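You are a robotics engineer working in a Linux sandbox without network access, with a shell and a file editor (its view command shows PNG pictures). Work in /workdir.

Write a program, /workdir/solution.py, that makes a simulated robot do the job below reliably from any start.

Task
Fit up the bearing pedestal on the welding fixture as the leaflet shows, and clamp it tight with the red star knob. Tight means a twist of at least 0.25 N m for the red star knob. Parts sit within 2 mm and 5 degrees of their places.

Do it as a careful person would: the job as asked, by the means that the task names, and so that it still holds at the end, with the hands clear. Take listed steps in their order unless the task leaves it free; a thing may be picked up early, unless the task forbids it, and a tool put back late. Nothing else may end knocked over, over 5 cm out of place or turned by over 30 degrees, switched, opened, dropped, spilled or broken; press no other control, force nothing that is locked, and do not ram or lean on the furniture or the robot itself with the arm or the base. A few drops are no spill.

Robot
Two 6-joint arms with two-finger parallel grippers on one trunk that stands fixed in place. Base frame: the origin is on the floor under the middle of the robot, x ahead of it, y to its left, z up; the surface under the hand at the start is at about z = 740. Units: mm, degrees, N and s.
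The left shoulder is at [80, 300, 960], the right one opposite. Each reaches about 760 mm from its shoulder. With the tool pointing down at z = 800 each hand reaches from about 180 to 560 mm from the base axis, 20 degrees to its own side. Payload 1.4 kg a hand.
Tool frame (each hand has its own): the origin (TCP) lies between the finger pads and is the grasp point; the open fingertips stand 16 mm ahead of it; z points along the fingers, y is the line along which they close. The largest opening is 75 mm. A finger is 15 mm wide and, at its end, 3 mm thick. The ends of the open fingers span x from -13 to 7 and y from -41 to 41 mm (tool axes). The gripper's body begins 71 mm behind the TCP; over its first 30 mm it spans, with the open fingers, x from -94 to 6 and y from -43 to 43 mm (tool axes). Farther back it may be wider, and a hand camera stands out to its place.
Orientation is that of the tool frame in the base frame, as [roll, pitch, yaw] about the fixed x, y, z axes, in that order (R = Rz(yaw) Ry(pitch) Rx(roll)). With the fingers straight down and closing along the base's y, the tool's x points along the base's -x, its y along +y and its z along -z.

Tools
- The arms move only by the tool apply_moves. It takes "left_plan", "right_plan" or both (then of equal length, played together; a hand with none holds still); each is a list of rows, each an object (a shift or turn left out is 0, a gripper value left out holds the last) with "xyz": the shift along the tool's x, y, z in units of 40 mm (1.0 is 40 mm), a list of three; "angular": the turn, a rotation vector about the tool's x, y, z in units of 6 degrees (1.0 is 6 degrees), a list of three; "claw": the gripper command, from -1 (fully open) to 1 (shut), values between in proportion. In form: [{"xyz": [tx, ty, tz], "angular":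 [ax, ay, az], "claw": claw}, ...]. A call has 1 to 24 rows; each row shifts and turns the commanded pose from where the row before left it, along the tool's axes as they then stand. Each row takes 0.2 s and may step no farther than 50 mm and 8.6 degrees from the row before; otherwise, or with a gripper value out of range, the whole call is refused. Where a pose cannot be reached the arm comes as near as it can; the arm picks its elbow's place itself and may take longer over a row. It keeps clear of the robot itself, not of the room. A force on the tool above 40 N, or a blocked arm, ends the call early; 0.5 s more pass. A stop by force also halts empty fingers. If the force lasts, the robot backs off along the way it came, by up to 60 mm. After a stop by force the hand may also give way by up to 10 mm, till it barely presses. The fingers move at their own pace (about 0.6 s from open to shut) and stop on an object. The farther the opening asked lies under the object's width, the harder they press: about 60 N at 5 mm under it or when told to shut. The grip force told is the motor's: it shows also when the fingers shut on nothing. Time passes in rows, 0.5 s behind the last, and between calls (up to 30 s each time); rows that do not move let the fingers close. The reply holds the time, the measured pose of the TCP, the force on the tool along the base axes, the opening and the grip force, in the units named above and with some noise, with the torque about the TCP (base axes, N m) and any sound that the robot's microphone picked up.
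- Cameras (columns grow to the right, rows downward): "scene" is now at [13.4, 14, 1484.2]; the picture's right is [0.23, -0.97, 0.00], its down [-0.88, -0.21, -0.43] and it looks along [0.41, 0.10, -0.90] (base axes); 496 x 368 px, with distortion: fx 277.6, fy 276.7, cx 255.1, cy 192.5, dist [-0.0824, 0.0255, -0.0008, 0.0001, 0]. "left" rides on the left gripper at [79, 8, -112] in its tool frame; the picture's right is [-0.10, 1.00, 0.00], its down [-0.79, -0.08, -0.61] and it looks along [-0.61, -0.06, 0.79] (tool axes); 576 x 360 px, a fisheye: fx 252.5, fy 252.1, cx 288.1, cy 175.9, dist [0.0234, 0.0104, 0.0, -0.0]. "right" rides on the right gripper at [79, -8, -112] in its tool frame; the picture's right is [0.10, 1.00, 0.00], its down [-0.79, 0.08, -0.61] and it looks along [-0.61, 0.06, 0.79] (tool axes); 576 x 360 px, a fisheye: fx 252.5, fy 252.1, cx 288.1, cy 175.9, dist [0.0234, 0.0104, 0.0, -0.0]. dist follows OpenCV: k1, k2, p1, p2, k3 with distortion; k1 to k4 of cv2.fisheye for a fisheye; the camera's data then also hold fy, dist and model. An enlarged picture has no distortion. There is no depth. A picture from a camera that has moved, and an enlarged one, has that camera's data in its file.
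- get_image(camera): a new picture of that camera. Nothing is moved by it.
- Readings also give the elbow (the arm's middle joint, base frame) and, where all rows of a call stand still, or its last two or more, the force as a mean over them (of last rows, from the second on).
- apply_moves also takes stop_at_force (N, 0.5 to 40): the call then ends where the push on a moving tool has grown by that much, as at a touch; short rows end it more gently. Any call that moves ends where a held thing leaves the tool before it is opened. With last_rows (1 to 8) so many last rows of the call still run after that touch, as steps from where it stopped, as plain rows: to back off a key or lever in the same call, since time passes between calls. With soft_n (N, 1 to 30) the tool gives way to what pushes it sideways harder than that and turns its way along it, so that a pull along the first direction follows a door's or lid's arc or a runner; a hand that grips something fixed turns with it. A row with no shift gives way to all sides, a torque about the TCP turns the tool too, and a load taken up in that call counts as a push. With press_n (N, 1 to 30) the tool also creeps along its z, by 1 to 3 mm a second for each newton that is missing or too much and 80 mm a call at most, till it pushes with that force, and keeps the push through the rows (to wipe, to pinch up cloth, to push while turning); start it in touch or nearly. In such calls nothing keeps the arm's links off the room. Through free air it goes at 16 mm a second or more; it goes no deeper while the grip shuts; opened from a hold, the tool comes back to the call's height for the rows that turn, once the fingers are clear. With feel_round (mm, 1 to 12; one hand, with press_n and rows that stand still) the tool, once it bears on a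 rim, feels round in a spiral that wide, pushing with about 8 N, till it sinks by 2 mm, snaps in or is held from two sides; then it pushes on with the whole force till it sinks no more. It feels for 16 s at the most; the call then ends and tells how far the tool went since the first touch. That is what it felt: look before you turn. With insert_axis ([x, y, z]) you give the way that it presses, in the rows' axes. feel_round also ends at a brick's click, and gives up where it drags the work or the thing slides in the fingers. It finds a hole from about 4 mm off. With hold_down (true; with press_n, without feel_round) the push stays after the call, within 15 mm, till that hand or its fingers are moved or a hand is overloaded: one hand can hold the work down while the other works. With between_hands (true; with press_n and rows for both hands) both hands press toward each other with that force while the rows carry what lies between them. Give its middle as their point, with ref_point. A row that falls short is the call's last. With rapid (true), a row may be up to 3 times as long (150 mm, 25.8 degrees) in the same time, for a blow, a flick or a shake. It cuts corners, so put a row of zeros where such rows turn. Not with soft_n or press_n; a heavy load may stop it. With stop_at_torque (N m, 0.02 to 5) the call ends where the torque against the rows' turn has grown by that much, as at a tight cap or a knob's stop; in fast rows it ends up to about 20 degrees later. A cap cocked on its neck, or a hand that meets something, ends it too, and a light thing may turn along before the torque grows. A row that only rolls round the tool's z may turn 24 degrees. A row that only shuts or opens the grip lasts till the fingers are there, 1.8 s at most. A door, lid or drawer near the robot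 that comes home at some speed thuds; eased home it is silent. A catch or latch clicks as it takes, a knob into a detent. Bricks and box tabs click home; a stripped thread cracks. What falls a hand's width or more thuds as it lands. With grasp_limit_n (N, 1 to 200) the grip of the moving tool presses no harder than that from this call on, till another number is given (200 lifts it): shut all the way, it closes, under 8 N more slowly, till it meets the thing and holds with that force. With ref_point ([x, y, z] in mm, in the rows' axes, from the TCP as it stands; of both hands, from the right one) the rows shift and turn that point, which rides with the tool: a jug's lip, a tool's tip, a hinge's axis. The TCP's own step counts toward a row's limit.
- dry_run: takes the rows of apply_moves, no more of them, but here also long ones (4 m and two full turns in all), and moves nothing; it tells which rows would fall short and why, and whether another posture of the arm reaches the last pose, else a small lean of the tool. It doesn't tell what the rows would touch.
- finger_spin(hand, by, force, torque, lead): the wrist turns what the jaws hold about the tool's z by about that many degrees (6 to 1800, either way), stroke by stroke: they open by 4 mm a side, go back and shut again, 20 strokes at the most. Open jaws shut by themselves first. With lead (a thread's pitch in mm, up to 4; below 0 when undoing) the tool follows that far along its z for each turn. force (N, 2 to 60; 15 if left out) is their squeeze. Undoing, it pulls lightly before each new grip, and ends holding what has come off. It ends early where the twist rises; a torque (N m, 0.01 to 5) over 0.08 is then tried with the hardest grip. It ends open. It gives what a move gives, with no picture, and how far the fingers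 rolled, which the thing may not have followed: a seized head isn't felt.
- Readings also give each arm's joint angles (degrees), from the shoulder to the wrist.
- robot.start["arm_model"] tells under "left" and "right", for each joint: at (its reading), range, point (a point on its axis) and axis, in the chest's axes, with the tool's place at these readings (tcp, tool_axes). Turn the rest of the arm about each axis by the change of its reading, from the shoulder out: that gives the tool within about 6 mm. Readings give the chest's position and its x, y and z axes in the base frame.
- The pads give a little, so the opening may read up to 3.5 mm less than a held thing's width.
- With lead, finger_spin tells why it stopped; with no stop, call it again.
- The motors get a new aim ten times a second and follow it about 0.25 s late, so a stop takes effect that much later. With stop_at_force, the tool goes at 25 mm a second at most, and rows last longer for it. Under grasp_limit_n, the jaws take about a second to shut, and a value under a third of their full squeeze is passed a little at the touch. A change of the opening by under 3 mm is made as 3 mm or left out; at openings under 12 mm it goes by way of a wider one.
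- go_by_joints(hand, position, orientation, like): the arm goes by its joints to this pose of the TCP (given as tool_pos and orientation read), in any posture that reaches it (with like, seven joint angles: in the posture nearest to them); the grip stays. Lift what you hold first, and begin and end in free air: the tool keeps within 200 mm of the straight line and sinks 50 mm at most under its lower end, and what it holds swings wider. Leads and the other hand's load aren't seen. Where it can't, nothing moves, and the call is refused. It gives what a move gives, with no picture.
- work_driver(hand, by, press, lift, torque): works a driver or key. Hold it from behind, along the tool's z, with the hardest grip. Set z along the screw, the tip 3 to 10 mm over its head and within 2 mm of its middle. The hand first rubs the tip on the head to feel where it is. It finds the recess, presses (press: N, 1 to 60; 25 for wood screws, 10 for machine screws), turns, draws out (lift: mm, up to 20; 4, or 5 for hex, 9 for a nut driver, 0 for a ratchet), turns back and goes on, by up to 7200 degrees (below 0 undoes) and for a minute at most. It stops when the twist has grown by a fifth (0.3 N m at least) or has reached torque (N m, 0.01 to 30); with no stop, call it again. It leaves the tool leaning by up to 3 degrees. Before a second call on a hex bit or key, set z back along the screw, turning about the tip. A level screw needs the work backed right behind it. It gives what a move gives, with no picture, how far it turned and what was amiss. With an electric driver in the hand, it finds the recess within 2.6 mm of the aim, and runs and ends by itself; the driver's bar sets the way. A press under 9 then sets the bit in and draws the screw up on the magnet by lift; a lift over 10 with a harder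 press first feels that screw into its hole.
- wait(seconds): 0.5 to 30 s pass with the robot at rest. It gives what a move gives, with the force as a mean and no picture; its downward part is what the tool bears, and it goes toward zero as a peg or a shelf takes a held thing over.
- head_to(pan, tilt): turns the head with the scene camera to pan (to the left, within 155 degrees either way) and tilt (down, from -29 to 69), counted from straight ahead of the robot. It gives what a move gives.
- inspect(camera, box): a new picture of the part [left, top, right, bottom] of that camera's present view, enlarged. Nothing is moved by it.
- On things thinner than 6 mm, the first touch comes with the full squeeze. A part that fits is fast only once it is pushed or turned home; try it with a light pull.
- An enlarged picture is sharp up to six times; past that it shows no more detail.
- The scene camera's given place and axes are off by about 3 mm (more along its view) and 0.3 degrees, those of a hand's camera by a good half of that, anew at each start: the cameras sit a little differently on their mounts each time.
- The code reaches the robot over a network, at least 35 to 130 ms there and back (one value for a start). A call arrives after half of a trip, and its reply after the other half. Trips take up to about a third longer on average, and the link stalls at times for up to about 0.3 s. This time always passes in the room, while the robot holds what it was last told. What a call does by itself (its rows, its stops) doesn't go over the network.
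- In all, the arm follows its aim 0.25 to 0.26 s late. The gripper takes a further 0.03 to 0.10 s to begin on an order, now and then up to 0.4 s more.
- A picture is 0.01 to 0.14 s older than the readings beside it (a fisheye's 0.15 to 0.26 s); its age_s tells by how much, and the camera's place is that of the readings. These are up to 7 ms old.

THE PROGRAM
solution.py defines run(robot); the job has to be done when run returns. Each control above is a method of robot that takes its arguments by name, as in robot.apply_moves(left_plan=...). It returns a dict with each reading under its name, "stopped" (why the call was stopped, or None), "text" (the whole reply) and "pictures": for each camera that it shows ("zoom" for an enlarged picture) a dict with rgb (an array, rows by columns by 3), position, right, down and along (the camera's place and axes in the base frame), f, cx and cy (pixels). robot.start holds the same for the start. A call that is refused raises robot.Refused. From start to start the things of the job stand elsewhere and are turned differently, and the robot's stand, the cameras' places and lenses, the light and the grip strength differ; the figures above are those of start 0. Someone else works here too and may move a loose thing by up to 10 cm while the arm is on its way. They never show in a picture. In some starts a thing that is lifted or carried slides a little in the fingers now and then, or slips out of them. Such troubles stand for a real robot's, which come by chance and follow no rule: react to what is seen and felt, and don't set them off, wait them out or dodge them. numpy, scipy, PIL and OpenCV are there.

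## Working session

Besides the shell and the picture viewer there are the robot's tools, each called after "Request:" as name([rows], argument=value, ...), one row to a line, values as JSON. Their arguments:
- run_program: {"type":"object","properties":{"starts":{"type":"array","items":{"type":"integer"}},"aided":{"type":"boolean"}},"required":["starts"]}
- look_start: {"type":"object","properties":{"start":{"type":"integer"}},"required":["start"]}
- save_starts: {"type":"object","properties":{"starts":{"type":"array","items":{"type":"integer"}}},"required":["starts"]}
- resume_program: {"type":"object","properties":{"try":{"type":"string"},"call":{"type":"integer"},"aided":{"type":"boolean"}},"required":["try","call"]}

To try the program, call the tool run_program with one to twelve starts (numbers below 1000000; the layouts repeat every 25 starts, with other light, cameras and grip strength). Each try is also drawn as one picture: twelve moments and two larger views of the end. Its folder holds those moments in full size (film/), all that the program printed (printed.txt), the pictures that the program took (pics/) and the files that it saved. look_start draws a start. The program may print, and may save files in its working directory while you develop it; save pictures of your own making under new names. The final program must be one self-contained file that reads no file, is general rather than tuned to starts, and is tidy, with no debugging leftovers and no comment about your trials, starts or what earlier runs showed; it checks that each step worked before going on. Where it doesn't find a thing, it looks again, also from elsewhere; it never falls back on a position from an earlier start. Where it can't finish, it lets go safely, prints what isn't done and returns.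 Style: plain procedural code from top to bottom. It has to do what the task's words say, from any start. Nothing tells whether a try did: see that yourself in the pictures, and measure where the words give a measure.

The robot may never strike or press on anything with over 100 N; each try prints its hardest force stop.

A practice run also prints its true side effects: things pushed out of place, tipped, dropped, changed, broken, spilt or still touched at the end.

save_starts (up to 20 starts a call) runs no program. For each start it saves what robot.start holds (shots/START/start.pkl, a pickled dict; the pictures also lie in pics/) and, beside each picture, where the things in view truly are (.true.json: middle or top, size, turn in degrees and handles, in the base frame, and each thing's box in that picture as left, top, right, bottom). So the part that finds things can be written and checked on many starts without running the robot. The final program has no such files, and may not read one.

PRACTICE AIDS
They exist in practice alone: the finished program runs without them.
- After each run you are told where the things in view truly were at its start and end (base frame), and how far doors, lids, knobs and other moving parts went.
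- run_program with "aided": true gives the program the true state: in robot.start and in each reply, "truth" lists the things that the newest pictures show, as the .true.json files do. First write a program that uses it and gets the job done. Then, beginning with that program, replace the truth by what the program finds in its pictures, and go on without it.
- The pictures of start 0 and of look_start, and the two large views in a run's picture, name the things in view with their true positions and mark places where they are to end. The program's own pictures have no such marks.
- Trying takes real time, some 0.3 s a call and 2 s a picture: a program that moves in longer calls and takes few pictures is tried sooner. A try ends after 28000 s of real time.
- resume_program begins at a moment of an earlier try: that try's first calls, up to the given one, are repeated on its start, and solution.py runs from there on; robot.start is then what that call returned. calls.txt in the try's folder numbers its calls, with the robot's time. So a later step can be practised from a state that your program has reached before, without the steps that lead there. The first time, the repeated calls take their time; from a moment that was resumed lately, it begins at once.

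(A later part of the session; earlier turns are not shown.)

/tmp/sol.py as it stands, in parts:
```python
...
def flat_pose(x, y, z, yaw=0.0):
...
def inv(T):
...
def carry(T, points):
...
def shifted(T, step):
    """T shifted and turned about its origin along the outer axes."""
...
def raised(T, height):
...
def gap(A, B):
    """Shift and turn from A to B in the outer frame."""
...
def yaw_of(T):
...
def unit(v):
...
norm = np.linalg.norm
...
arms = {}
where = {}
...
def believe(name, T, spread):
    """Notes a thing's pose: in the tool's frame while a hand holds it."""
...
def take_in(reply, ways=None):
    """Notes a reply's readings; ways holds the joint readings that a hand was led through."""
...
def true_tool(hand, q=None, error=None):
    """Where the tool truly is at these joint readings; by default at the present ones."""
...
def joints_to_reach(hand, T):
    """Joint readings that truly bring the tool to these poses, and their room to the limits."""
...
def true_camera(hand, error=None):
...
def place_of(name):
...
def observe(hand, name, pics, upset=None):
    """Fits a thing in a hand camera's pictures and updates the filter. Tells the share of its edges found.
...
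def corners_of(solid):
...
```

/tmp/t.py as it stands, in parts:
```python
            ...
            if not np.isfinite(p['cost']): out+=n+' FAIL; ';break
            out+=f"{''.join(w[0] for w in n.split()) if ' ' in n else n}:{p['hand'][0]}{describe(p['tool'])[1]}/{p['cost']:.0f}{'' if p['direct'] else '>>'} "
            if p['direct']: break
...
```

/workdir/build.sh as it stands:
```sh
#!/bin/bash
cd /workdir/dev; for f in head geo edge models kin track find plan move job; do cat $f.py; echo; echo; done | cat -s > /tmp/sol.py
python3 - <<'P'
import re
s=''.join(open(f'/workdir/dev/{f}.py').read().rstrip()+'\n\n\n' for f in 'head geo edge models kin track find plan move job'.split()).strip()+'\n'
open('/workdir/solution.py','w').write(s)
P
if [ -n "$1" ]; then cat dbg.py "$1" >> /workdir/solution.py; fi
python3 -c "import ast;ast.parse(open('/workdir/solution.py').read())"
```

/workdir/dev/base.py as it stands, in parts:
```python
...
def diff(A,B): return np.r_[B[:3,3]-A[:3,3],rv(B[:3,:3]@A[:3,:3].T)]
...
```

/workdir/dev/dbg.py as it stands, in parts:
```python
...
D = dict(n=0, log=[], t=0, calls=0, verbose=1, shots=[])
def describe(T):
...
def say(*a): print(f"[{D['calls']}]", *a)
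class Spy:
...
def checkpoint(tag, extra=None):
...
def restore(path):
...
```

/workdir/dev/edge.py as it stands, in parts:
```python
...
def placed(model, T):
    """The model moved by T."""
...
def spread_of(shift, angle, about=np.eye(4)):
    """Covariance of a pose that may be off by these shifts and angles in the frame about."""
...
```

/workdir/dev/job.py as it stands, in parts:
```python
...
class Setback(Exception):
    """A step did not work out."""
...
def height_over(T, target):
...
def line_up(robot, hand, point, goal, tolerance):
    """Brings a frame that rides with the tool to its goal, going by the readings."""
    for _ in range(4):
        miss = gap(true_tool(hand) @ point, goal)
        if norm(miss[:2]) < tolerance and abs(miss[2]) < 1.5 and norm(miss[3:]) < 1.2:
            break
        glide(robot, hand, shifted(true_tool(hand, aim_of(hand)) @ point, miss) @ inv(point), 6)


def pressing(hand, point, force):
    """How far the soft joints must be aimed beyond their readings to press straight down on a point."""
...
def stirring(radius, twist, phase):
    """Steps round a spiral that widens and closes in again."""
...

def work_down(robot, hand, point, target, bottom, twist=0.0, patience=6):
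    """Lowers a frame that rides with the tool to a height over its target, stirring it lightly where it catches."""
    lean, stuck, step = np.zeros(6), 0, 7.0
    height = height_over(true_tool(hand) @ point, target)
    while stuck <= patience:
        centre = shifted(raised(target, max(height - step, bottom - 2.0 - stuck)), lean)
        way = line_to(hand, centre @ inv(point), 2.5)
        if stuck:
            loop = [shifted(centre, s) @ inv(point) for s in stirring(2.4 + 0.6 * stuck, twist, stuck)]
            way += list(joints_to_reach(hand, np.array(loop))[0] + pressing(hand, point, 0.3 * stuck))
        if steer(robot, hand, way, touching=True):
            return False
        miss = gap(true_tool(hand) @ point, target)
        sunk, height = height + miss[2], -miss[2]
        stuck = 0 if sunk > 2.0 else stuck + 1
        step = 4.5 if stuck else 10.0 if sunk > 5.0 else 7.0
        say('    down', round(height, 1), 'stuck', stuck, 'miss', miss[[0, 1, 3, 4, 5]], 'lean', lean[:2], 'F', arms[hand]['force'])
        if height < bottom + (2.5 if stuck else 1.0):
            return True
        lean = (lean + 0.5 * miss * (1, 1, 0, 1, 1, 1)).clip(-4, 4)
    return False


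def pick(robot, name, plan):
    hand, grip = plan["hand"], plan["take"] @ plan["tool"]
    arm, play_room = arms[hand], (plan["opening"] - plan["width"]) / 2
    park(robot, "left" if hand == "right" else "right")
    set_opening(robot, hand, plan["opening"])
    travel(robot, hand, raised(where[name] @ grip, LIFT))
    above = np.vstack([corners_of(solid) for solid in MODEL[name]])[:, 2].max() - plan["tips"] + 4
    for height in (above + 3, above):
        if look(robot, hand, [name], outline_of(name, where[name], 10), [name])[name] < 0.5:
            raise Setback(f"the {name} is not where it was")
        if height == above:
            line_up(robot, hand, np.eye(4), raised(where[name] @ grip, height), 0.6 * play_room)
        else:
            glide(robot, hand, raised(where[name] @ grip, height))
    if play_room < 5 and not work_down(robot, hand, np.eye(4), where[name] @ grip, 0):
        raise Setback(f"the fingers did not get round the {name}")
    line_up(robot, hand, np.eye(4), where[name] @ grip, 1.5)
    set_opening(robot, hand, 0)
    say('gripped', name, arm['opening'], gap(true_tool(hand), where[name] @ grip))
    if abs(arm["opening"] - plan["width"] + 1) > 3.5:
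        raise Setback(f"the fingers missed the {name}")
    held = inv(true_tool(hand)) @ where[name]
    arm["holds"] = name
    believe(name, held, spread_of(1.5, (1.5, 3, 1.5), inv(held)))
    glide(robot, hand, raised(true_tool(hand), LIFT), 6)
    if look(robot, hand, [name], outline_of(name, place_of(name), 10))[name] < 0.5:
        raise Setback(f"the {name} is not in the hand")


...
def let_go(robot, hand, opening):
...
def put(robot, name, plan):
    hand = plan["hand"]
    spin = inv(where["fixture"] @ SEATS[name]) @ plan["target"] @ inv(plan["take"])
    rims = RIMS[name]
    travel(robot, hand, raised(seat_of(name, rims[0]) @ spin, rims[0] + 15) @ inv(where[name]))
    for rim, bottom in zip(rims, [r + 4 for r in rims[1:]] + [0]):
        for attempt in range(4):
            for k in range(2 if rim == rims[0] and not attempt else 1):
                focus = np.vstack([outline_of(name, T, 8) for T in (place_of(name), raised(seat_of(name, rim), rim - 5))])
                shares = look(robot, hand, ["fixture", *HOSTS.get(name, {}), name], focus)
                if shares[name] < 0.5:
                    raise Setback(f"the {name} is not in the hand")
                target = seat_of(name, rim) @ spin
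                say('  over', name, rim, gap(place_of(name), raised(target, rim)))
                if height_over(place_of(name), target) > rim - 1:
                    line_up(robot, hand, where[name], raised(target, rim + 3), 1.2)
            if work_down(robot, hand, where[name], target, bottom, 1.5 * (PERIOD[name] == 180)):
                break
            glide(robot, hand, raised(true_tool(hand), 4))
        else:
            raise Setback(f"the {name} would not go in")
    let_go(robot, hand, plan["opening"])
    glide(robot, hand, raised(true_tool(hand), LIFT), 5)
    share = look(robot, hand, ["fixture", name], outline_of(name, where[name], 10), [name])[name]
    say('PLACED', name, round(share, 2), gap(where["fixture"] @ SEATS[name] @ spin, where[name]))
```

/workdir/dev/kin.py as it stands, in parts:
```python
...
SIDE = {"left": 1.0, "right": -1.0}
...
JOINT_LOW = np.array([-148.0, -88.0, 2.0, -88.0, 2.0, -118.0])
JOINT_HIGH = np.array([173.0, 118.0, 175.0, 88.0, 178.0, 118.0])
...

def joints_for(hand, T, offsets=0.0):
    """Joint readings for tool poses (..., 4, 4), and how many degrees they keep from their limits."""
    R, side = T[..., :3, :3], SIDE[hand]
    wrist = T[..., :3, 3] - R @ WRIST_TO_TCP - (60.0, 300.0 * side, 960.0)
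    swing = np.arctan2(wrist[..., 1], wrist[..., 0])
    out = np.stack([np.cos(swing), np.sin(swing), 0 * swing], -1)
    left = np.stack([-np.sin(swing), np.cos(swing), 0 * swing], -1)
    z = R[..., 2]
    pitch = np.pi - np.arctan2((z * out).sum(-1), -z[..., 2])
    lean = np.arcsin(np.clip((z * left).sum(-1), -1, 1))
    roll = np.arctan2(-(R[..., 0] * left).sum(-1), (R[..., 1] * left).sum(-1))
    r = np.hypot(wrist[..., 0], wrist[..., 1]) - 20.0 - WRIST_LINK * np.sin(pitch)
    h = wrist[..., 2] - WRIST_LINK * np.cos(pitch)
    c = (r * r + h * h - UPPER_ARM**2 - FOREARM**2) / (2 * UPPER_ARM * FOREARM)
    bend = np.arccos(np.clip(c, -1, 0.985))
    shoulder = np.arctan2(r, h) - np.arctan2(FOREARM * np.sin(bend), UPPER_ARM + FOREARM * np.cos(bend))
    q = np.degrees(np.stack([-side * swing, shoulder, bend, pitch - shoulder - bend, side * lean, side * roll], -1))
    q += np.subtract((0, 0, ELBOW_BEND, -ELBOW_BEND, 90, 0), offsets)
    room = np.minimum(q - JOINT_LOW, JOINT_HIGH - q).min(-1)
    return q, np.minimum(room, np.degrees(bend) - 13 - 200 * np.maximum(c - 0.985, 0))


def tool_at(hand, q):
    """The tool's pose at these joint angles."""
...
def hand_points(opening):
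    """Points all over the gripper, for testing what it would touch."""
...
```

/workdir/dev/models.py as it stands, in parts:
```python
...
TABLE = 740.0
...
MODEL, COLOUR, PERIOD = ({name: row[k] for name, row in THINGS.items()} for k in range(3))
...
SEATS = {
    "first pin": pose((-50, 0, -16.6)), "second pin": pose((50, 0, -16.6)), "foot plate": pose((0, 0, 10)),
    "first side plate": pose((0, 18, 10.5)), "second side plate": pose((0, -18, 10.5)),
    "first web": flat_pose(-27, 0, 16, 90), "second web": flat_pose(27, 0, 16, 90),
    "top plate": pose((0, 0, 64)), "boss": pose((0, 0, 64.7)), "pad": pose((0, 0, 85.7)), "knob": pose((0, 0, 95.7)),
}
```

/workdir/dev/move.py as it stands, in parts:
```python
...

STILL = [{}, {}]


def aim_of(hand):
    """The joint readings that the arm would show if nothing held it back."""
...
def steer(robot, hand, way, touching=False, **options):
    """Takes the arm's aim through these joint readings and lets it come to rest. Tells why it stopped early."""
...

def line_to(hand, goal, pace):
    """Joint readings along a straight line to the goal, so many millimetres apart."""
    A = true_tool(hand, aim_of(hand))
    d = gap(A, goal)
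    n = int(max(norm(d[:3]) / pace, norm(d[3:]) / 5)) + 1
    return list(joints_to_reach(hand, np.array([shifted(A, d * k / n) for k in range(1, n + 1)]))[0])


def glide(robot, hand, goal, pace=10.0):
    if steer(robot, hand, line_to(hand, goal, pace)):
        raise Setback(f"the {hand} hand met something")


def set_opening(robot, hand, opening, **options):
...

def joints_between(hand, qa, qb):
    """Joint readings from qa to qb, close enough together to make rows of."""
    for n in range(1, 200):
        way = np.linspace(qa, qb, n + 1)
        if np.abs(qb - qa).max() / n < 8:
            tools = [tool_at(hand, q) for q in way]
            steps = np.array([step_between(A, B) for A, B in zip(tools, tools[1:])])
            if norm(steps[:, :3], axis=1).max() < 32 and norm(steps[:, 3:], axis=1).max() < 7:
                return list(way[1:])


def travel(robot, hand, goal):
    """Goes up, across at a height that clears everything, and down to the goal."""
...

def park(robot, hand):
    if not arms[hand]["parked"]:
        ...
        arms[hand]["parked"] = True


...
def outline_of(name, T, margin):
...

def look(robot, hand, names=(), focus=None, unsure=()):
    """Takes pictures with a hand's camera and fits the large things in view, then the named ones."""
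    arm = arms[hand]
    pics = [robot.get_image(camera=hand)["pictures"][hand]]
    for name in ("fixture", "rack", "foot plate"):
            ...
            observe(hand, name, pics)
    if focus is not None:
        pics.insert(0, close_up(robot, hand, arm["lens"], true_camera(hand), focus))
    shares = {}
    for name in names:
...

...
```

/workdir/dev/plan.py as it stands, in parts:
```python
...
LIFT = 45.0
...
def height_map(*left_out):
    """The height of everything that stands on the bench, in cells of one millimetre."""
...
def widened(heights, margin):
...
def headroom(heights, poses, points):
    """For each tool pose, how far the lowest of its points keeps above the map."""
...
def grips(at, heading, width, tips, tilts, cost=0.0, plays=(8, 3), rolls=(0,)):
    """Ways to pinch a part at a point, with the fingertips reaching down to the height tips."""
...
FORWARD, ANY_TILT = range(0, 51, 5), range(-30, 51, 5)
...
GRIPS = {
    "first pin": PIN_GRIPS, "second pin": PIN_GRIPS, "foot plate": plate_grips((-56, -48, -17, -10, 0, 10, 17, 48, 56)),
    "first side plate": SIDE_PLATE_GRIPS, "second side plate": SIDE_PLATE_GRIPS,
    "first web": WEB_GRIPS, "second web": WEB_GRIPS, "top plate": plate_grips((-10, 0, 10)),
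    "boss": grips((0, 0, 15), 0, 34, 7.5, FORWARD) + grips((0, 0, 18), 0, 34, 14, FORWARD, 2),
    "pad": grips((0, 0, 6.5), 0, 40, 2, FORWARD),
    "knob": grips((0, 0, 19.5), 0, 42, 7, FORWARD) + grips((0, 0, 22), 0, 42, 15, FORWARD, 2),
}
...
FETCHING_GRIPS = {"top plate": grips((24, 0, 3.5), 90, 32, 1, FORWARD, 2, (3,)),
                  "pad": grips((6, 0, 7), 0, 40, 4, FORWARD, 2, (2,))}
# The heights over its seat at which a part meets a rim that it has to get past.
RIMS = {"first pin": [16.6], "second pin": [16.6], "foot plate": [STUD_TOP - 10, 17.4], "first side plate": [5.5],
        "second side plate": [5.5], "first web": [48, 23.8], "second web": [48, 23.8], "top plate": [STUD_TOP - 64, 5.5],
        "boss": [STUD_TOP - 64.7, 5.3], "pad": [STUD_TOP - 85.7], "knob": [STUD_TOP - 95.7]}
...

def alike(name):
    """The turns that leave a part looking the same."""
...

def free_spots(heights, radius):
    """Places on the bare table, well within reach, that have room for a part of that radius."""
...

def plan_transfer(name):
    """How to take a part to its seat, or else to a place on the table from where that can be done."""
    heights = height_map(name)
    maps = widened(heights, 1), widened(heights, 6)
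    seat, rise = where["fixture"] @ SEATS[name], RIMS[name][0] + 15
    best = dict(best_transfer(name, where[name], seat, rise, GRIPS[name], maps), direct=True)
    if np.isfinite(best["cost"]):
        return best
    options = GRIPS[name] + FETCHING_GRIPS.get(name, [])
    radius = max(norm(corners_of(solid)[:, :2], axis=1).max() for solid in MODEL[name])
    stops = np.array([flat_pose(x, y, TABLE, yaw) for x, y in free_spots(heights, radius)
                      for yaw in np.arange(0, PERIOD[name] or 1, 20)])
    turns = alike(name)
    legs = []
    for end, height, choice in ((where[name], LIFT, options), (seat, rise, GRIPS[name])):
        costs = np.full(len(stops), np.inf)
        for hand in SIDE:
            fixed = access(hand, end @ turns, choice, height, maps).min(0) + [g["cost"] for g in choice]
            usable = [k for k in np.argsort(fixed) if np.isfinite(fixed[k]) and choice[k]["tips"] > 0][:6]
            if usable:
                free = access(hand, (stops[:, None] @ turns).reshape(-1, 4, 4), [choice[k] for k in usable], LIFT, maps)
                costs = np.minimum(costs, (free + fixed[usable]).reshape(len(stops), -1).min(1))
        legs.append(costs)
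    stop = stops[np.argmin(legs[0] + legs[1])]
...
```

```bash
cd /workdir/dev; python3 - <<'E'
s=open('move.py').read()
a=s.index('def line_to'); b=s.index('def glide')
s=s[:a]+'''def leaned(hand, T, point=np.eye(4)):
    """A pose for a frame that rides with the tool, tipped outward as far as the arm needs to reach it."""
    tries = tipped(hand, T, np.arange(30.0))
    room = joints_to_reach(hand, tries @ inv(point))[1]
    return tries[np.argmax(np.minimum(room, 2.0) - 0.01 * np.arange(30))]


def line_between(A, B, pace):
    """Poses along a straight line from A to B, so many millimetres apart."""
    d = gap(A, B)
    n = int(max(norm(d[:3]) / pace, norm(d[3:]) / 5)) + 1
    return [shifted(A, d * k / n) for k in range(1, n + 1)]


def line_to(hand, goal, pace):
    """Joint readings that take the arm's aim straight to the goal."""
    poses = line_between(true_tool(hand, aim_of(hand)), goal, pace)
    return list(joints_to_reach(hand, np.array([leaned(hand, T) for T in poses]))[0])


def eased(hand, way, pace=30.0):
    """The way on from the arm's aim, cut into rows that start and end gently."""
    way = np.array([aim_of(hand), *way])
    tools = [tool_at(hand, q) for q in way]
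    steps = np.array([gap(A, B) for A, B in zip(tools, tools[1:])])
    effort = np.max([norm(steps[:, :3], axis=1) / pace, norm(steps[:, 3:], axis=1) / 6.5,
                     (np.abs(np.diff(way, axis=0)) / JOINT_STEPS).max(1)], axis=0)
    done, marks = np.r_[0, np.cumsum(effort + 1e-6)], [0.0]
    while marks[-1] < done[-1]:
        marks.append(marks[-1] + min(1, 0.5 + 0.4 * marks[-1], 0.25 + 0.25 * (done[-1] - marks[-1])))
    return list(np.column_stack([np.interp(marks[1:], done, column) for column in way.T]))


'''+s[b:]
s=s.replace("if steer(robot, hand, line_to(hand, goal, pace)):","if steer(robot, hand, eased(hand, line_to(hand, goal, 5), pace)):")
a=s.index('def joints_between'); b=s.index('def park')
s=s[:a]+'''def travel(robot, hand, goal, opening=None):
    """Goes straight up, across at a height that clears everything, and straight down to the goal."""
    arm, start = arms[hand], true_tool(hand)
    heights, points = widened(height_map(), 14), hand_points(round(max(arm["opening"], opening or 0)))
    if arm["holds"]:
        e = np.vstack([solid["edges"] for solid in placed(MODEL[arm["holds"]], where[arm["holds"]])])
        points = np.vstack([points, e[:, :3], (e[:, :3] + e[:, 3:6]) / 2])
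    crossings = []
    for level in np.arange(min(start[2, 3], goal[2, 3]), 1060, 12):
        up, over = (raised(T, max(level - T[2, 3], 0)) for T in (start, goal))
        ends = [joints_to_reach(hand, leaned(hand, T))[0].clip(JOINT_LOW + 2, JOINT_HIGH - 2) for T in (up, over)]
        way = np.linspace(*ends, int(np.abs(ends[1] - ends[0]).max() / 2) + 2)
        crossings.append((headroom(heights, np.array([true_tool(hand, q) for q in way]), points).min(), up, way))
        if crossings[-1][0] > 18:
            break
    _, up, way = max(crossings, key=lambda crossing: crossing[0])
    if up[2, 3] > start[2, 3] + 3:
        glide(robot, hand, up, 20)
    if opening is not None:
        set_opening(robot, hand, opening)
    if steer(robot, hand, eased(hand, way)):
        raise Setback(f"the {hand} arm was stopped on its way")
    if norm(gap(true_tool(hand), goal)[:3]) > 6:
        glide(robot, hand, goal, 14)


'''+s[b:]
s=s.replace('STILL = [{}, {}]','STILL = [{}, {}]\nJOINT_STEPS = np.array([6, 4, 4, 6, 7, 8])')
a=s.index('    pics = [robot.get_image(camera=hand)'); b=s.index('    if focus is not None:')
s=s[:a]+'''    for _ in range(2):
        pics = [robot.get_image(camera=hand)["pictures"][hand]]
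        found = [observe(hand, name, pics) for name in ("fixture", "rack") if name in where and faces(hand, name)]
        if max(found, default=1) > 0.5:
            break
        take_in(robot.wait(seconds=0.5))
'''+s[b:]
s=s.replace('''def look(''','''def faces(hand, name):
    """Whether a thing is near, and well within the view of that hand's camera."""
    P = carry(inv(true_camera(hand)), place_of(name)[:3, 3])
    return norm(P) < 450 and P[2] > 0.5 * norm(P) and abs(P[1]) < 0.7 * norm(P)


def look(''')
open('move.py','w').write(s)

s=open('kin.py').read()
s=s.replace('''def joints_for(''','''def tipped(hand, T, angle):
    """Poses (..., 4, 4) tipped about their origins, so that what points down swings away from the shoulder."""
    out = T[..., :3, 3] - (60.0, 300.0 * SIDE[hand], 0.0)
    turns = unit(np.cross(out, (0, 0, 1))) * np.asarray(angle)[..., None]
    R = Rotation.from_rotvec(turns.reshape(-1, 3), degrees=True).as_matrix().reshape(*turns.shape, 3)
    T = np.array(np.broadcast_to(T, (*turns.shape[:-1], 4, 4)))
    T[..., :3, :3] = R @ T[..., :3, :3]
    return T


def joints_for(''')
open('kin.py','w').write(s)

s=open('plan.py').read()
a=s.index('def alike'); b=s.index('def free_spots')
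s=s[:a]+'''ALL_ROUND = np.array([flat_pose(0, 0, 0, yaw) for yaw in range(0, 360, 10)])


def alike(name):
    """The turns that leave a part looking the same."""
    return ALL_ROUND[::PERIOD[name] // 10 or 1]


def clearance_maps(name):
    heights = height_map(name)
    return widened(heights, 1), widened(heights, 6)


def access(hand, part_poses, options, rise, maps, tip=8.0):
    """The cost of each grip on the part in each of its poses: infinite where the hand cannot get there.

    The hand must also reach the pose that is higher by rise, for which it may tip by some degrees."""
    tools = part_poses[:, None] @ np.array([g["tool"] for g in options])
    upright, leaning = (joints_to_reach(hand, tipped(hand, raised(tools, rise), a))[1] for a in (0.0, tip))
    room = np.minimum(joints_to_reach(hand, tools)[1], np.maximum(upright, np.minimum(leaning, 2.1)))
    cost = np.where(room > 2, 12 / (np.abs(room) + 2) + np.clip(2 - upright, 0, 30) / 10, np.inf)
    openings = np.array([g["opening"] for g in options])
    for opening in set(openings):
        k = np.isfinite(cost) & (openings == opening)
        if k.any():
            tight, wide = (headroom(heights, tools[k], hand_points(opening)) for heights in maps)
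            cost[k] += np.where(tight > 0.4, 1.5 * (wide < 0.4), np.inf)
    return cost


def seat_access(hand, name, options, maps):
    """The poses that a part may have in its seat, and the cost of each grip there."""
    seats = where["fixture"] @ SEATS[name] @ (ALL_ROUND if name == "knob" else alike(name))
    cost = access(hand, seats, options, RIMS[name][0] + 10, maps, 8.0 if name in ("foot plate", "top plate") else 1.5)
    if name == "knob":
        cost = np.max([np.roll(cost, k, 0) for k in range(7)], 0)
    return seats, cost


def best_transfer(name, options, maps, stop=None):
    """The cheapest way for one hand to take a part to its seat, or to a stop on the table, without letting go."""
    best = dict(cost=np.inf)
    turns = alike(name)
    for hand in SIDE:
        take = access(hand, where[name] @ turns, options, LIFT, maps)
        if stop is None:
            targets, put = seat_access(hand, name, options, maps)
        else:
            targets, put = stop @ turns, access(hand, stop @ turns, options, LIFT, maps)
        total = take.min(0) + put.min(0) + [g["cost"] for g in options]
        k = total.argmin()
        if total[k] < best["cost"]:
            turned = turns[take[:, k].argmin()]
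            best = dict(options[k], cost=total[k], hand=hand, tool=turned @ options[k]["tool"],
                        target=targets[put[:, k].argmin()] @ inv(turned), direct=stop is None)
    return best


'''+s[b:]
a=s.index('def plan_transfer')
s=s[:a]+'''def plan_transfer(name):
    """How to take a part to its seat, or else to a place on the table from where that can be done."""
    maps = clearance_maps(name)
    best = best_transfer(name, GRIPS[name], maps)
    if best["cost"] < 9:
        return best
    options, turns = GRIPS[name] + FETCHING_GRIPS.get(name, []), alike(name)
    radius = max(norm(corners_of(solid)[:, :2], axis=1).max() for solid in MODEL[name])
    stops = np.array([flat_pose(x, y, TABLE, yaw) for x, y in free_spots(maps[0], radius)
                      for yaw in np.arange(0, PERIOD[name] or 1, 20)])
    total = np.zeros(len(stops))
    for first_leg, choice in ((True, options), (False, GRIPS[name])):
        costs = np.full(len(stops), np.inf)
        for hand in SIDE:
            end = access(hand, where[name] @ turns, choice, LIFT, maps) if first_leg else seat_access(hand, name, choice, maps)[1]
            fixed = end.min(0) + [g["cost"] for g in choice]
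            usable = [k for k in np.argsort(fixed) if np.isfinite(fixed[k]) and choice[k]["tips"] > 0][:6]
            if usable:
                free = access(hand, (stops[:, None] @ turns).reshape(-1, 4, 4), [choice[k] for k in usable], LIFT, maps)
                costs = np.minimum(costs, (free + fixed[usable]).reshape(len(stops), -1).min(1))
        total += costs
    return best_transfer(name, options, maps, stops[total.argmin()]) if total.min() + 2 < best["cost"] else best
'''
s=s.replace('''"knob": grips((0, 0, 19.5), 0, 42, 7, FORWARD) + grips((0, 0, 22), 0, 42, 15, FORWARD, 2),''','''"knob": grips((0, 0, 19.5), 0, 42, 7, FORWARD, plays=(12, 6)) + grips((0, 0, 22), 0, 42, 15, FORWARD, 2, (12, 6)),''')
s=s.replace('''"pad": grips((6, 0, 7), 0, 40, 4, FORWARD, 2, (2,))}''','''"pad": grips((6, 0, 7), 0, 40, 4, FORWARD, 2, (2,)),
                  "knob": [g for heading, width in ((0, 42), (30, 46.6))
                           for g in grips((0, 0, 22), heading, width, 15, range(0, 61, 5), 3, (6, 2.5))]}''')
open('plan.py','w').write(s)

s=open('job.py').read()
s=s.replace('plan["take"] @ plan["tool"]','plan["tool"]').replace(' @ inv(plan["take"])','')
s=s.replace('''    set_opening(robot, hand, plan["opening"])
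    travel(robot, hand, raised(where[name] @ grip, LIFT))
''','''    travel(robot, hand, raised(where[name] @ grip, LIFT), plan["opening"])
''')
s=s.replace('''    for _ in range(4):
        miss = gap(true_tool(hand) @ point, goal)''','''    goal = leaned(hand, goal, point)
    for _ in range(4):
        miss = gap(true_tool(hand) @ point, goal)''')
a=s.index('def work_down'); b=s.index('def pick')
s=s[:a]+'''def work_down(robot, hand, point, target, bottom, twist=0.0, patience=5):
    """Lowers a frame that rides with the tool to a height over its target, stirring it lightly where it catches."""
    lead, stuck, step = np.zeros(6), 0, 7.0
    height = mark = height_over(true_tool(hand) @ point, target)
    while patience >= 0:
        level = max(height - step, bottom - 2.0 - stuck)
        centre = shifted(leaned(hand, raised(target, level), point), lead)
        way = line_to(hand, centre @ inv(point), 2.5)
        if stuck:
            loop = [shifted(centre, s) @ inv(point) for s in stirring(2.4 + 0.6 * stuck, twist, stuck)]
            way += list(joints_to_reach(hand, np.array(loop))[0] + pressing(hand, point, 0.3 * stuck))
        if steer(robot, hand, way, touching=True):
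            return False
        now = true_tool(hand) @ point
        sunk, height = height - height_over(now, target), height_over(now, target)
        stuck, mark = (0, height) if height < mark - 2.0 else (stuck + 1, mark)
        if height < bottom + (2.5 if stuck else 1.0):
            say('    down', round(height, 1), 'done', arms[hand]['force'])
            return True
        miss = gap(now, leaned(hand, raised(target, height), point))
        say('    down', round(height, 1), 'stuck', stuck, 'miss', miss[[0, 1, 5]], 'lead', lead[:3], 'F', arms[hand]['force'])
        miss[2] = level - height if sunk > 2.0 else 0.0
        lead = (lead + 0.5 * miss).clip(-4, 4)
        step = 4.5 if stuck else 11.0 if sunk > 4.0 else 7.0
        patience -= stuck > 0
    return False


'''+s[b:]
s+='''

def turn_knob(robot, hand, angle, pace, sink=0.0, **options):
    """Turns the held knob clockwise about the stud."""
    axis, start = where["fixture"], true_tool(hand, aim_of(hand))
    n = int(np.ceil(angle / pace))
    poses = [raised(axis @ flat_pose(0, 0, 0, -angle * k / n) @ inv(axis) @ start, -sink * k / n) for k in range(1, n + 1)]
    return steer(robot, hand, list(joints_to_reach(hand, np.array(poses))[0]), touching=True, **options)


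def plan_stroke(hand):
    """The grip on the knob from which the hand can turn it farthest and best, and how far that is."""
    options = [g for g in GRIPS["knob"] if g["opening"] > 60]
    cost = access(hand, where["knob"] @ ALL_ROUND, options, 0, clearance_maps("knob"))
    worst = np.maximum.accumulate([np.roll(cost, k, 0)[::6] for k in range(13)])
    merit = np.minimum(np.arange(13), np.arange(13) / 2 + 3)[:, None, None] - worst - [g["cost"] for g in options]
    merit[0] = -np.inf
    steps, start, k = np.unravel_index(merit.argmax(), merit.shape)
    if not np.isfinite(merit.max()):
        raise Setback("the knob cannot be turned from here")
    return dict(options[k], hand=hand, tool=ALL_ROUND[6 * start] @ options[k]["tool"], angle=10.0 * steps)
'''
open('job.py','w').write(s)
E
cd ..; sed -i "s/describe(p\['tool'\])/describe(p['tool'])/" /tmp/t.py; (python3 /tmp/t.py 0 1 2 3 4 5 6 7 8 9 & python3 /tmp/t.py 10 11 12 13 14 15 16 17 18 19; wait) 2>&1 | sort -n | cut -c1-200
cat > /tmp/exp.py <<'E'
def run(robot):
    robot=Spy(robot); D['verbose']=1
    h,target,plan=restore('/workdir/runs/020_start0/cp_knob.pkl'); a=arms[h]; name='knob'
    seat=where['fixture']@SEATS[name]
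    work_down(robot,h,where[name],target,0,0,0)
    for k in range(4):
        turn_knob(robot,h,10,5); say(gap(place_of(name),target),a['force'])
    turn_knob(robot,h,80,5); say(gap(place_of(name),target),a['force'])
    for k in range(30):
        let_go(robot,h,66)
        where[name]=flat_pose(*seat[:2,3],where[name][2,3],yaw_of(where[name]))
        p=plan_stroke(h); G=where[name]@p['tool']
        glide(robot,h,G)
        if k%2==0: look(robot,h,['fixture',name],outline_of(name,where[name],10),[name])
        line_up(robot,h,np.eye(4),where[name]@p['tool'],1.5)
        set_opening(robot,h,0); hh=height_over(where[name],seat)
        held=inv(true_tool(h))@where[name]; a['holds']=name; believe(name,held,spread_of(1,2)); T0=place_of(name)
        st=turn_knob(robot,h,p['angle'],6 if hh>2 else 2.5,p['angle']/240,stop_at_torque=0.35)
        say(k,'h',round(hh,2),'open',a['opening'],describe(G),p['angle'],'turned',gap(T0,place_of(name)),a['force'],D['moved'][h+'_torque'])
        if st and hh<2: break
    checkpoint('tight',h)
    T0=place_of(name)
    for k in range(22):
        turn_knob(robot,h,2,1); say(2*k+2,gap(T0,place_of(name))[5].round(1),a['opening'],a['force'],D['moved'][h+'_torque'])
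E
./build.sh /tmp/exp.py
```

```text
0 [470.  40.] 1 fp:l5/1 sp:r30/1 fp:l30/4 fsp:r30/1 ssp:r25/1 fw:r35/3 sw:r25/2 tp:l20/1 boss:l20/1 pad:l15/1 knob:l20/1 
1 [470. -10.] 1 fp:l35/2 sp:r30/1 fp:l30/4 fsp:r25/1 ssp:r20/1 fw:r30/3 sw:r20/2 tp:l25/1 boss:l20/1 pad:l25/1 knob:l25/1 
2 [520. -10.] 2 fp:r45/3 sp:r30/1 fp:l50/4 fsp:r30/1 ssp:r25/1 fw:r35/3 sw:r30/3 tp:l40/2 boss:l30/1 pad:l30/2 knob FAIL; 
3 [470. -10.] 1 fp:r20/3 sp:r10/1 fp:l30/4 fsp:r25/1 ssp:r20/1 fw:r30/3 sw:r20/2 tp:l25/1 boss:l20/1 pad:r20/1 knob:l20/1 
4 [470. -60.] 3 fp:r15/1 sp:r30/1 fp:l30/4 fsp:r20/1 ssp:r20/1 fw:r20/2 sw:r20/2 tp:l30/2 boss:l30/1 pad:l30/5>> pad:r20/1 knob:r20/1 
5 [ 470. -260.] 1 fp:r10/1 sp:r10/1 fp:r15/3 fsp:r25/1 ssp:r20/1 fw:r15/2 sw:r10/2 tp:r20/1 boss:r30/1 pad:r25/1 knob:r20/1 
6 [570. -60.] 2 fp:l35/2 sp:r35/1 fp:l50/9 fsp:r35/2 ssp:r30/1 fw:r35/4 sw:r30/3 tp:l30/3>> tp:r50/10 boss:r35/2 pad:r35/2 knob:r40/2 
7 [520. -10.] 1 fp:l30/1 sp:r30/1 fp:l30/4 fsp:r35/2 ssp:r25/1 fw:r35/3 sw:r30/3 tp:l25/7 boss:l30/1 pad:l30/1 knob:r30/2 
8 [520.  40.] 1 fp:l30/1 sp:r30/1 fp:l-20/3 fsp:r40/2 ssp:r30/2 fw:r45/6 sw:r35/3 tp:l30/2 boss:l25/1 pad:l25/1 knob:l25/1 
9 [ 520. -110.] 1 fp:l35/1 sp:r35/2 fp:l45/5 fsp:r25/1 ssp:r20/1 fw:r30/3 sw:r25/2 tp:l35/4>> tp:r30/4 boss:r20/1 pad:r20/1 knob:r25/1 
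10 [520. -60.] 1 fp:l30/3 sp:r35/2 fp:r50/4 fsp:r25/1 ssp:r20/1 fw:r30/3 sw:r30/3 tp:l45/3 boss:r25/1 pad:r25/1 knob:r25/1 
11 [ 470. -110.] 1 fp:r40/4 sp:r10/1 fp:r30/4 fsp:r20/1 ssp:r15/1 fw:r20/2 sw:r15/2 tp:l40/3 boss:r20/1 pad:r25/1 knob:r15/1 
12 [ 470. -260.] 1 fp:r10/1 sp:r10/1 fp:r15/3 fsp:r25/1 ssp:r20/1 fw:r15/2 sw:r10/2 tp:r40/3 boss:r15/1 pad:r15/1 knob:r25/1 
13 [470.  40.] 1 fp:l40/4 sp:l40/2 fp:l20/4 fsp:r30/1 ssp:r25/1 fw:r35/3 sw:r25/2 tp:l15/1 boss:l20/1 pad:l20/1 knob:l20/1 
14 [470. -10.] 1 fp:l10/1 sp:r10/1 fp:l30/4 fsp:r25/1 ssp:r20/1 fw:r30/3 sw:r20/2 tp:l25/1 boss:l25/1 pad:l20/1 knob:l25/1 
15 [520. -60.] 1 fp:r45/3 sp:r30/1 fp:l50/4 fsp:r25/1 ssp:r20/1 fw:r30/3 sw:r30/3 tp:l40/4 boss:r25/1 pad:r25/1 knob:r25/1 
16 [470. -60.] 1 fp:r15/1 sp:r5/1 fp:l50/4 fsp:r25/1 ssp:r20/1 fw:r20/2 sw:r20/2 tp:l30/2 boss:r20/1 pad:r25/1 knob:r20/1 
17 [ 520. -110.] 1 fp:r15/2 sp:r10/1 fp:l50/4 fsp:r35/2 ssp:r25/1 fw:r30/4 sw:r25/2 tp:l50/4 boss:l40/2 pad:r20/1 knob:r25/1 
18 [ 470. -110.] 1 fp:r15/1 sp:r10/1 fp:l30/4 fsp:r20/1 ssp:r15/1 fw:r20/2 sw:r15/2 tp:l40/3 boss:l35/2 pad:r15/1 knob:r20/1 
19 [ 470. -110.] 1 fp:r15/2 sp:r10/1 fp:l50/4 fsp:r20/1 ssp:r15/1 fw:r20/2 sw:r15/2 tp:l40/2 boss:r15/1 pad:r15/1 knob:r15/1 
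1796
1796
```

Request:
resume_program(try="020_start0", call=589)

```text
start 0: the program ran to its end; ended at 1428 s after 164 calls; force stops 0; side effects: wf knob is still touched; picture: runs/023_start0/film.png
truly, at the start (base frame, mm): locating pin middle [285.0, 225.0, 762.0], turned -144.0 degrees; locating pin middle [634.0, -228.0, 762.0], turned 142.0 degrees; foot plate middle [440.0, 299.0, 763.0], turned -116.0 degrees; top plate middle [526.0, 257.0, 763.0], turned -116.0 degrees; side plate middle [489.0, -224.0, 774.0], turned -86.0 degrees; cross web middle [397.0, -230.0, 769.0], turned -86.0 degrees; side plate middle [535.0, -221.0, 774.0], turned -86.0 degrees; cross web middle [443.0, -227.0, 769.0], turned -86.0 degrees; turned boss middle [304.0, 439.0, 751.0], turned -27.0 degrees; copper clamp pad middle [323.0, 367.0, 745.0], turned 9.0 degrees; red star knob middle [323.0, -31.0, 753.0], turned -131.0 degrees; plate rest middle [483.0, 278.0, 750.0], turned -116.0 degrees; plate holder middle [466.0, -225.0, 749.0], turned -86.0 degrees; pin holder middle [315.0, -205.0, 751.0], turned -90.0 degrees; new tip middle [380.0, 490.0, 767.0], turned -90.0 degrees; tip holder middle [380.0, 490.0, 747.0], turned -90.0 degrees
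truly, at the end (base frame, mm): locating pin middle [470.0, -10.0, 781.0], turned -122.0 degrees; foot plate middle [470.0, 40.0, 789.0], turned 91.0 degrees; top plate middle [470.0, 41.0, 843.0], turned 90.0 degrees; side plate middle [452.0, 40.0, 816.0], turned -90.0 degrees; cross web middle [470.0, 13.0, 816.0], turned 0.0 degrees; cross web middle [469.0, 67.0, 816.0], turned -180.0 degrees; turned boss middle [470.0, 40.0, 851.0], turned -158.0 degrees; copper clamp pad middle [470.0, 40.0, 867.0], turned -111.0 degrees; red star knob middle [470.0, 40.0, 885.0], turned -70.0 degrees; rusty flat bar middle [65.0, -692.0, 826.0], turned -88.0 degrees; rusty flat bar middle [137.0, -689.0, 826.0], turned -88.0 degrees; rusty flat bar middle [-7.0, -691.0, 826.0], turned -86.0 degrees; rusty flat bar middle [207.0, -691.0, 826.0], turned -93.0 degrees; pedestal leaflet middle [730.0, 118.0, 873.0], turned -80.0 degrees; plate rest middle [483.0, 278.0, 750.0], turned -116.0 degrees; plate holder middle [466.0, -226.0, 749.0], turned -86.0 degrees
 -0.71   -2.25   -0.13    0.36    0.5  -119.8 ] [-13.78   5.11  -0.55] [-0.05, -0.88, 0.09]
[694] 13 h 3.01 open 40.6 (10, 15) 120.0 turned [  -0.89    0.05   -0.52   -0.08    0.11 -118.81] [-8.4   4.26 -0.03] [-0.02, 0.08, 0.11]
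[699]   see left fixture 0.92 [ 0.01  0.01  0.01  0.01 -0.   -0.01]
[699]   see left knob 0.86 [-0.74  0.08 -0.04 -0.08  0.43 -0.16]
[704] 14 h 1.89 open 40.0 (11, 15) 120.0 turned [  -0.89   -0.65   -0.14    0.42    0.15 -118.35] [-8.67  4.05  0.01] [0.18, 0.25, 0.04]
[715] 15 h 1.37 open 40.6 (12, 15) 120.0 turned [  -0.3     0.89   -0.64   -0.11    0.63 -119.57] [-13.85   4.67  -1.09] [-0.03, -0.77, 0.08]
[720]   see left fixture 0.94 [ 0.01  0.05 -0.01  0.    0.   -0.02]
[720]   see left knob 0.86 [ 0.43  0.75  0.08  0.36 -0.14  0.26]
[725] 16 h 0.63 open 40.6 (13, 15) 120.0 turned [  -1.75   -1.51   -0.26    0.5     0.47 -118.73] [-11.69   5.54   0.05] [-0.28, -0.47, 0.09]
[731] STOP stopped in row 22 (left hand): the torque grew by the amount asked; the commanded pose is now the measured one
[731] 17 h 0.19 open 40.0 (14, 15) 120.0 turned [ -0.71  -1.3   -0.7    0.14  -0.26 -50.04] [ 0.9 -0.5  0.9] [-0.01, 0.41, -0.06]
[731] CHECKPOINT tight
[732] 2 -0.1 40.0 [ 5.47 -3.57  1.91] [0.21, 0.14, 0.19]
[733] 4 -0.3 40.0 [ 1.84 -2.68  1.52] [0.05, -0.12, 0.42]
[734] 6 -2.4 40.0 [-7.22  3.21 -3.11] [0.01, -0.11, 0.51]
[735] 8 -4.0 40.0 [-8.07  3.85 -3.43] [0.09, -0.12, 0.5]
[736] 10 -5.8 40.0 [-8.35  3.66 -3.6 ] [0.12, -0.17, 0.53]
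[737] 12 -7.9 40.0 [-0.72 -0.9   0.78] [0.31, 0.56, 0.54]
[738] 14 -9.6 40.3 [-9.97  4.71 -4.4 ] [-0.05, -0.24, 0.57]
[739] 16 -11.2 40.3 [ 8.49 -6.61  4.48] [0.34, 0.52, 0.68]
[740] 18 -13.1 40.3 [ 6.81 -5.93  3.62] [0.3, 0.37, 0.68]
[741] 20 -15.0 40.3 [-7.4   3.25 -3.3 ] [0.02, 0.06, 0.66]
[742] 22 -16.6 40.3 [ 6.53 -5.41  3.73] [0.39, 0.44, 0.76]
[743] 24 -18.7 40.3 [-9.49  4.48 -4.41] [-0.05, -0.15, 0.76]
[744] 26 -20.1 40.3 [-3.62  1.19 -1.07] [0.06, -0.06, 0.79]
[745] 28 -22.2 40.3 [-10.86   4.5   -4.68] [-0.02, -0.39, 0.84]
[746] 30 -23.9 40.3 [ 0.42 -2.54  0.41] [0.35, 0.23, 0.94]
[747] 32 -25.6 40.3 [-7.07  2.53  0.03] [0.13, -0.04, 0.93]
[748] 34 -27.9 40.3 [-12.25   4.49  -1.83] [-0.04, -0.75, 0.96]
[749] 36 -29.5 40.3 [-10.86   3.35  -1.78] [-0.05, -0.84, 1.0]
[750] 38 -31.5 40.3 [-9.25  2.45 -1.43] [-0.02, -0.79, 1.1]
[751] 40 -32.5 40.3 [ 8.39 -7.3   4.34] [0.43, 0.43, 1.1]
[752] 42 -34.4 40.3 [ 6.66 -6.56  4.  ] [0.47, 0.41, 1.12]
[753] 44 -36.2 40.3 [-7.98  2.   -1.05] [0.33, 0.45, 1.2]
```

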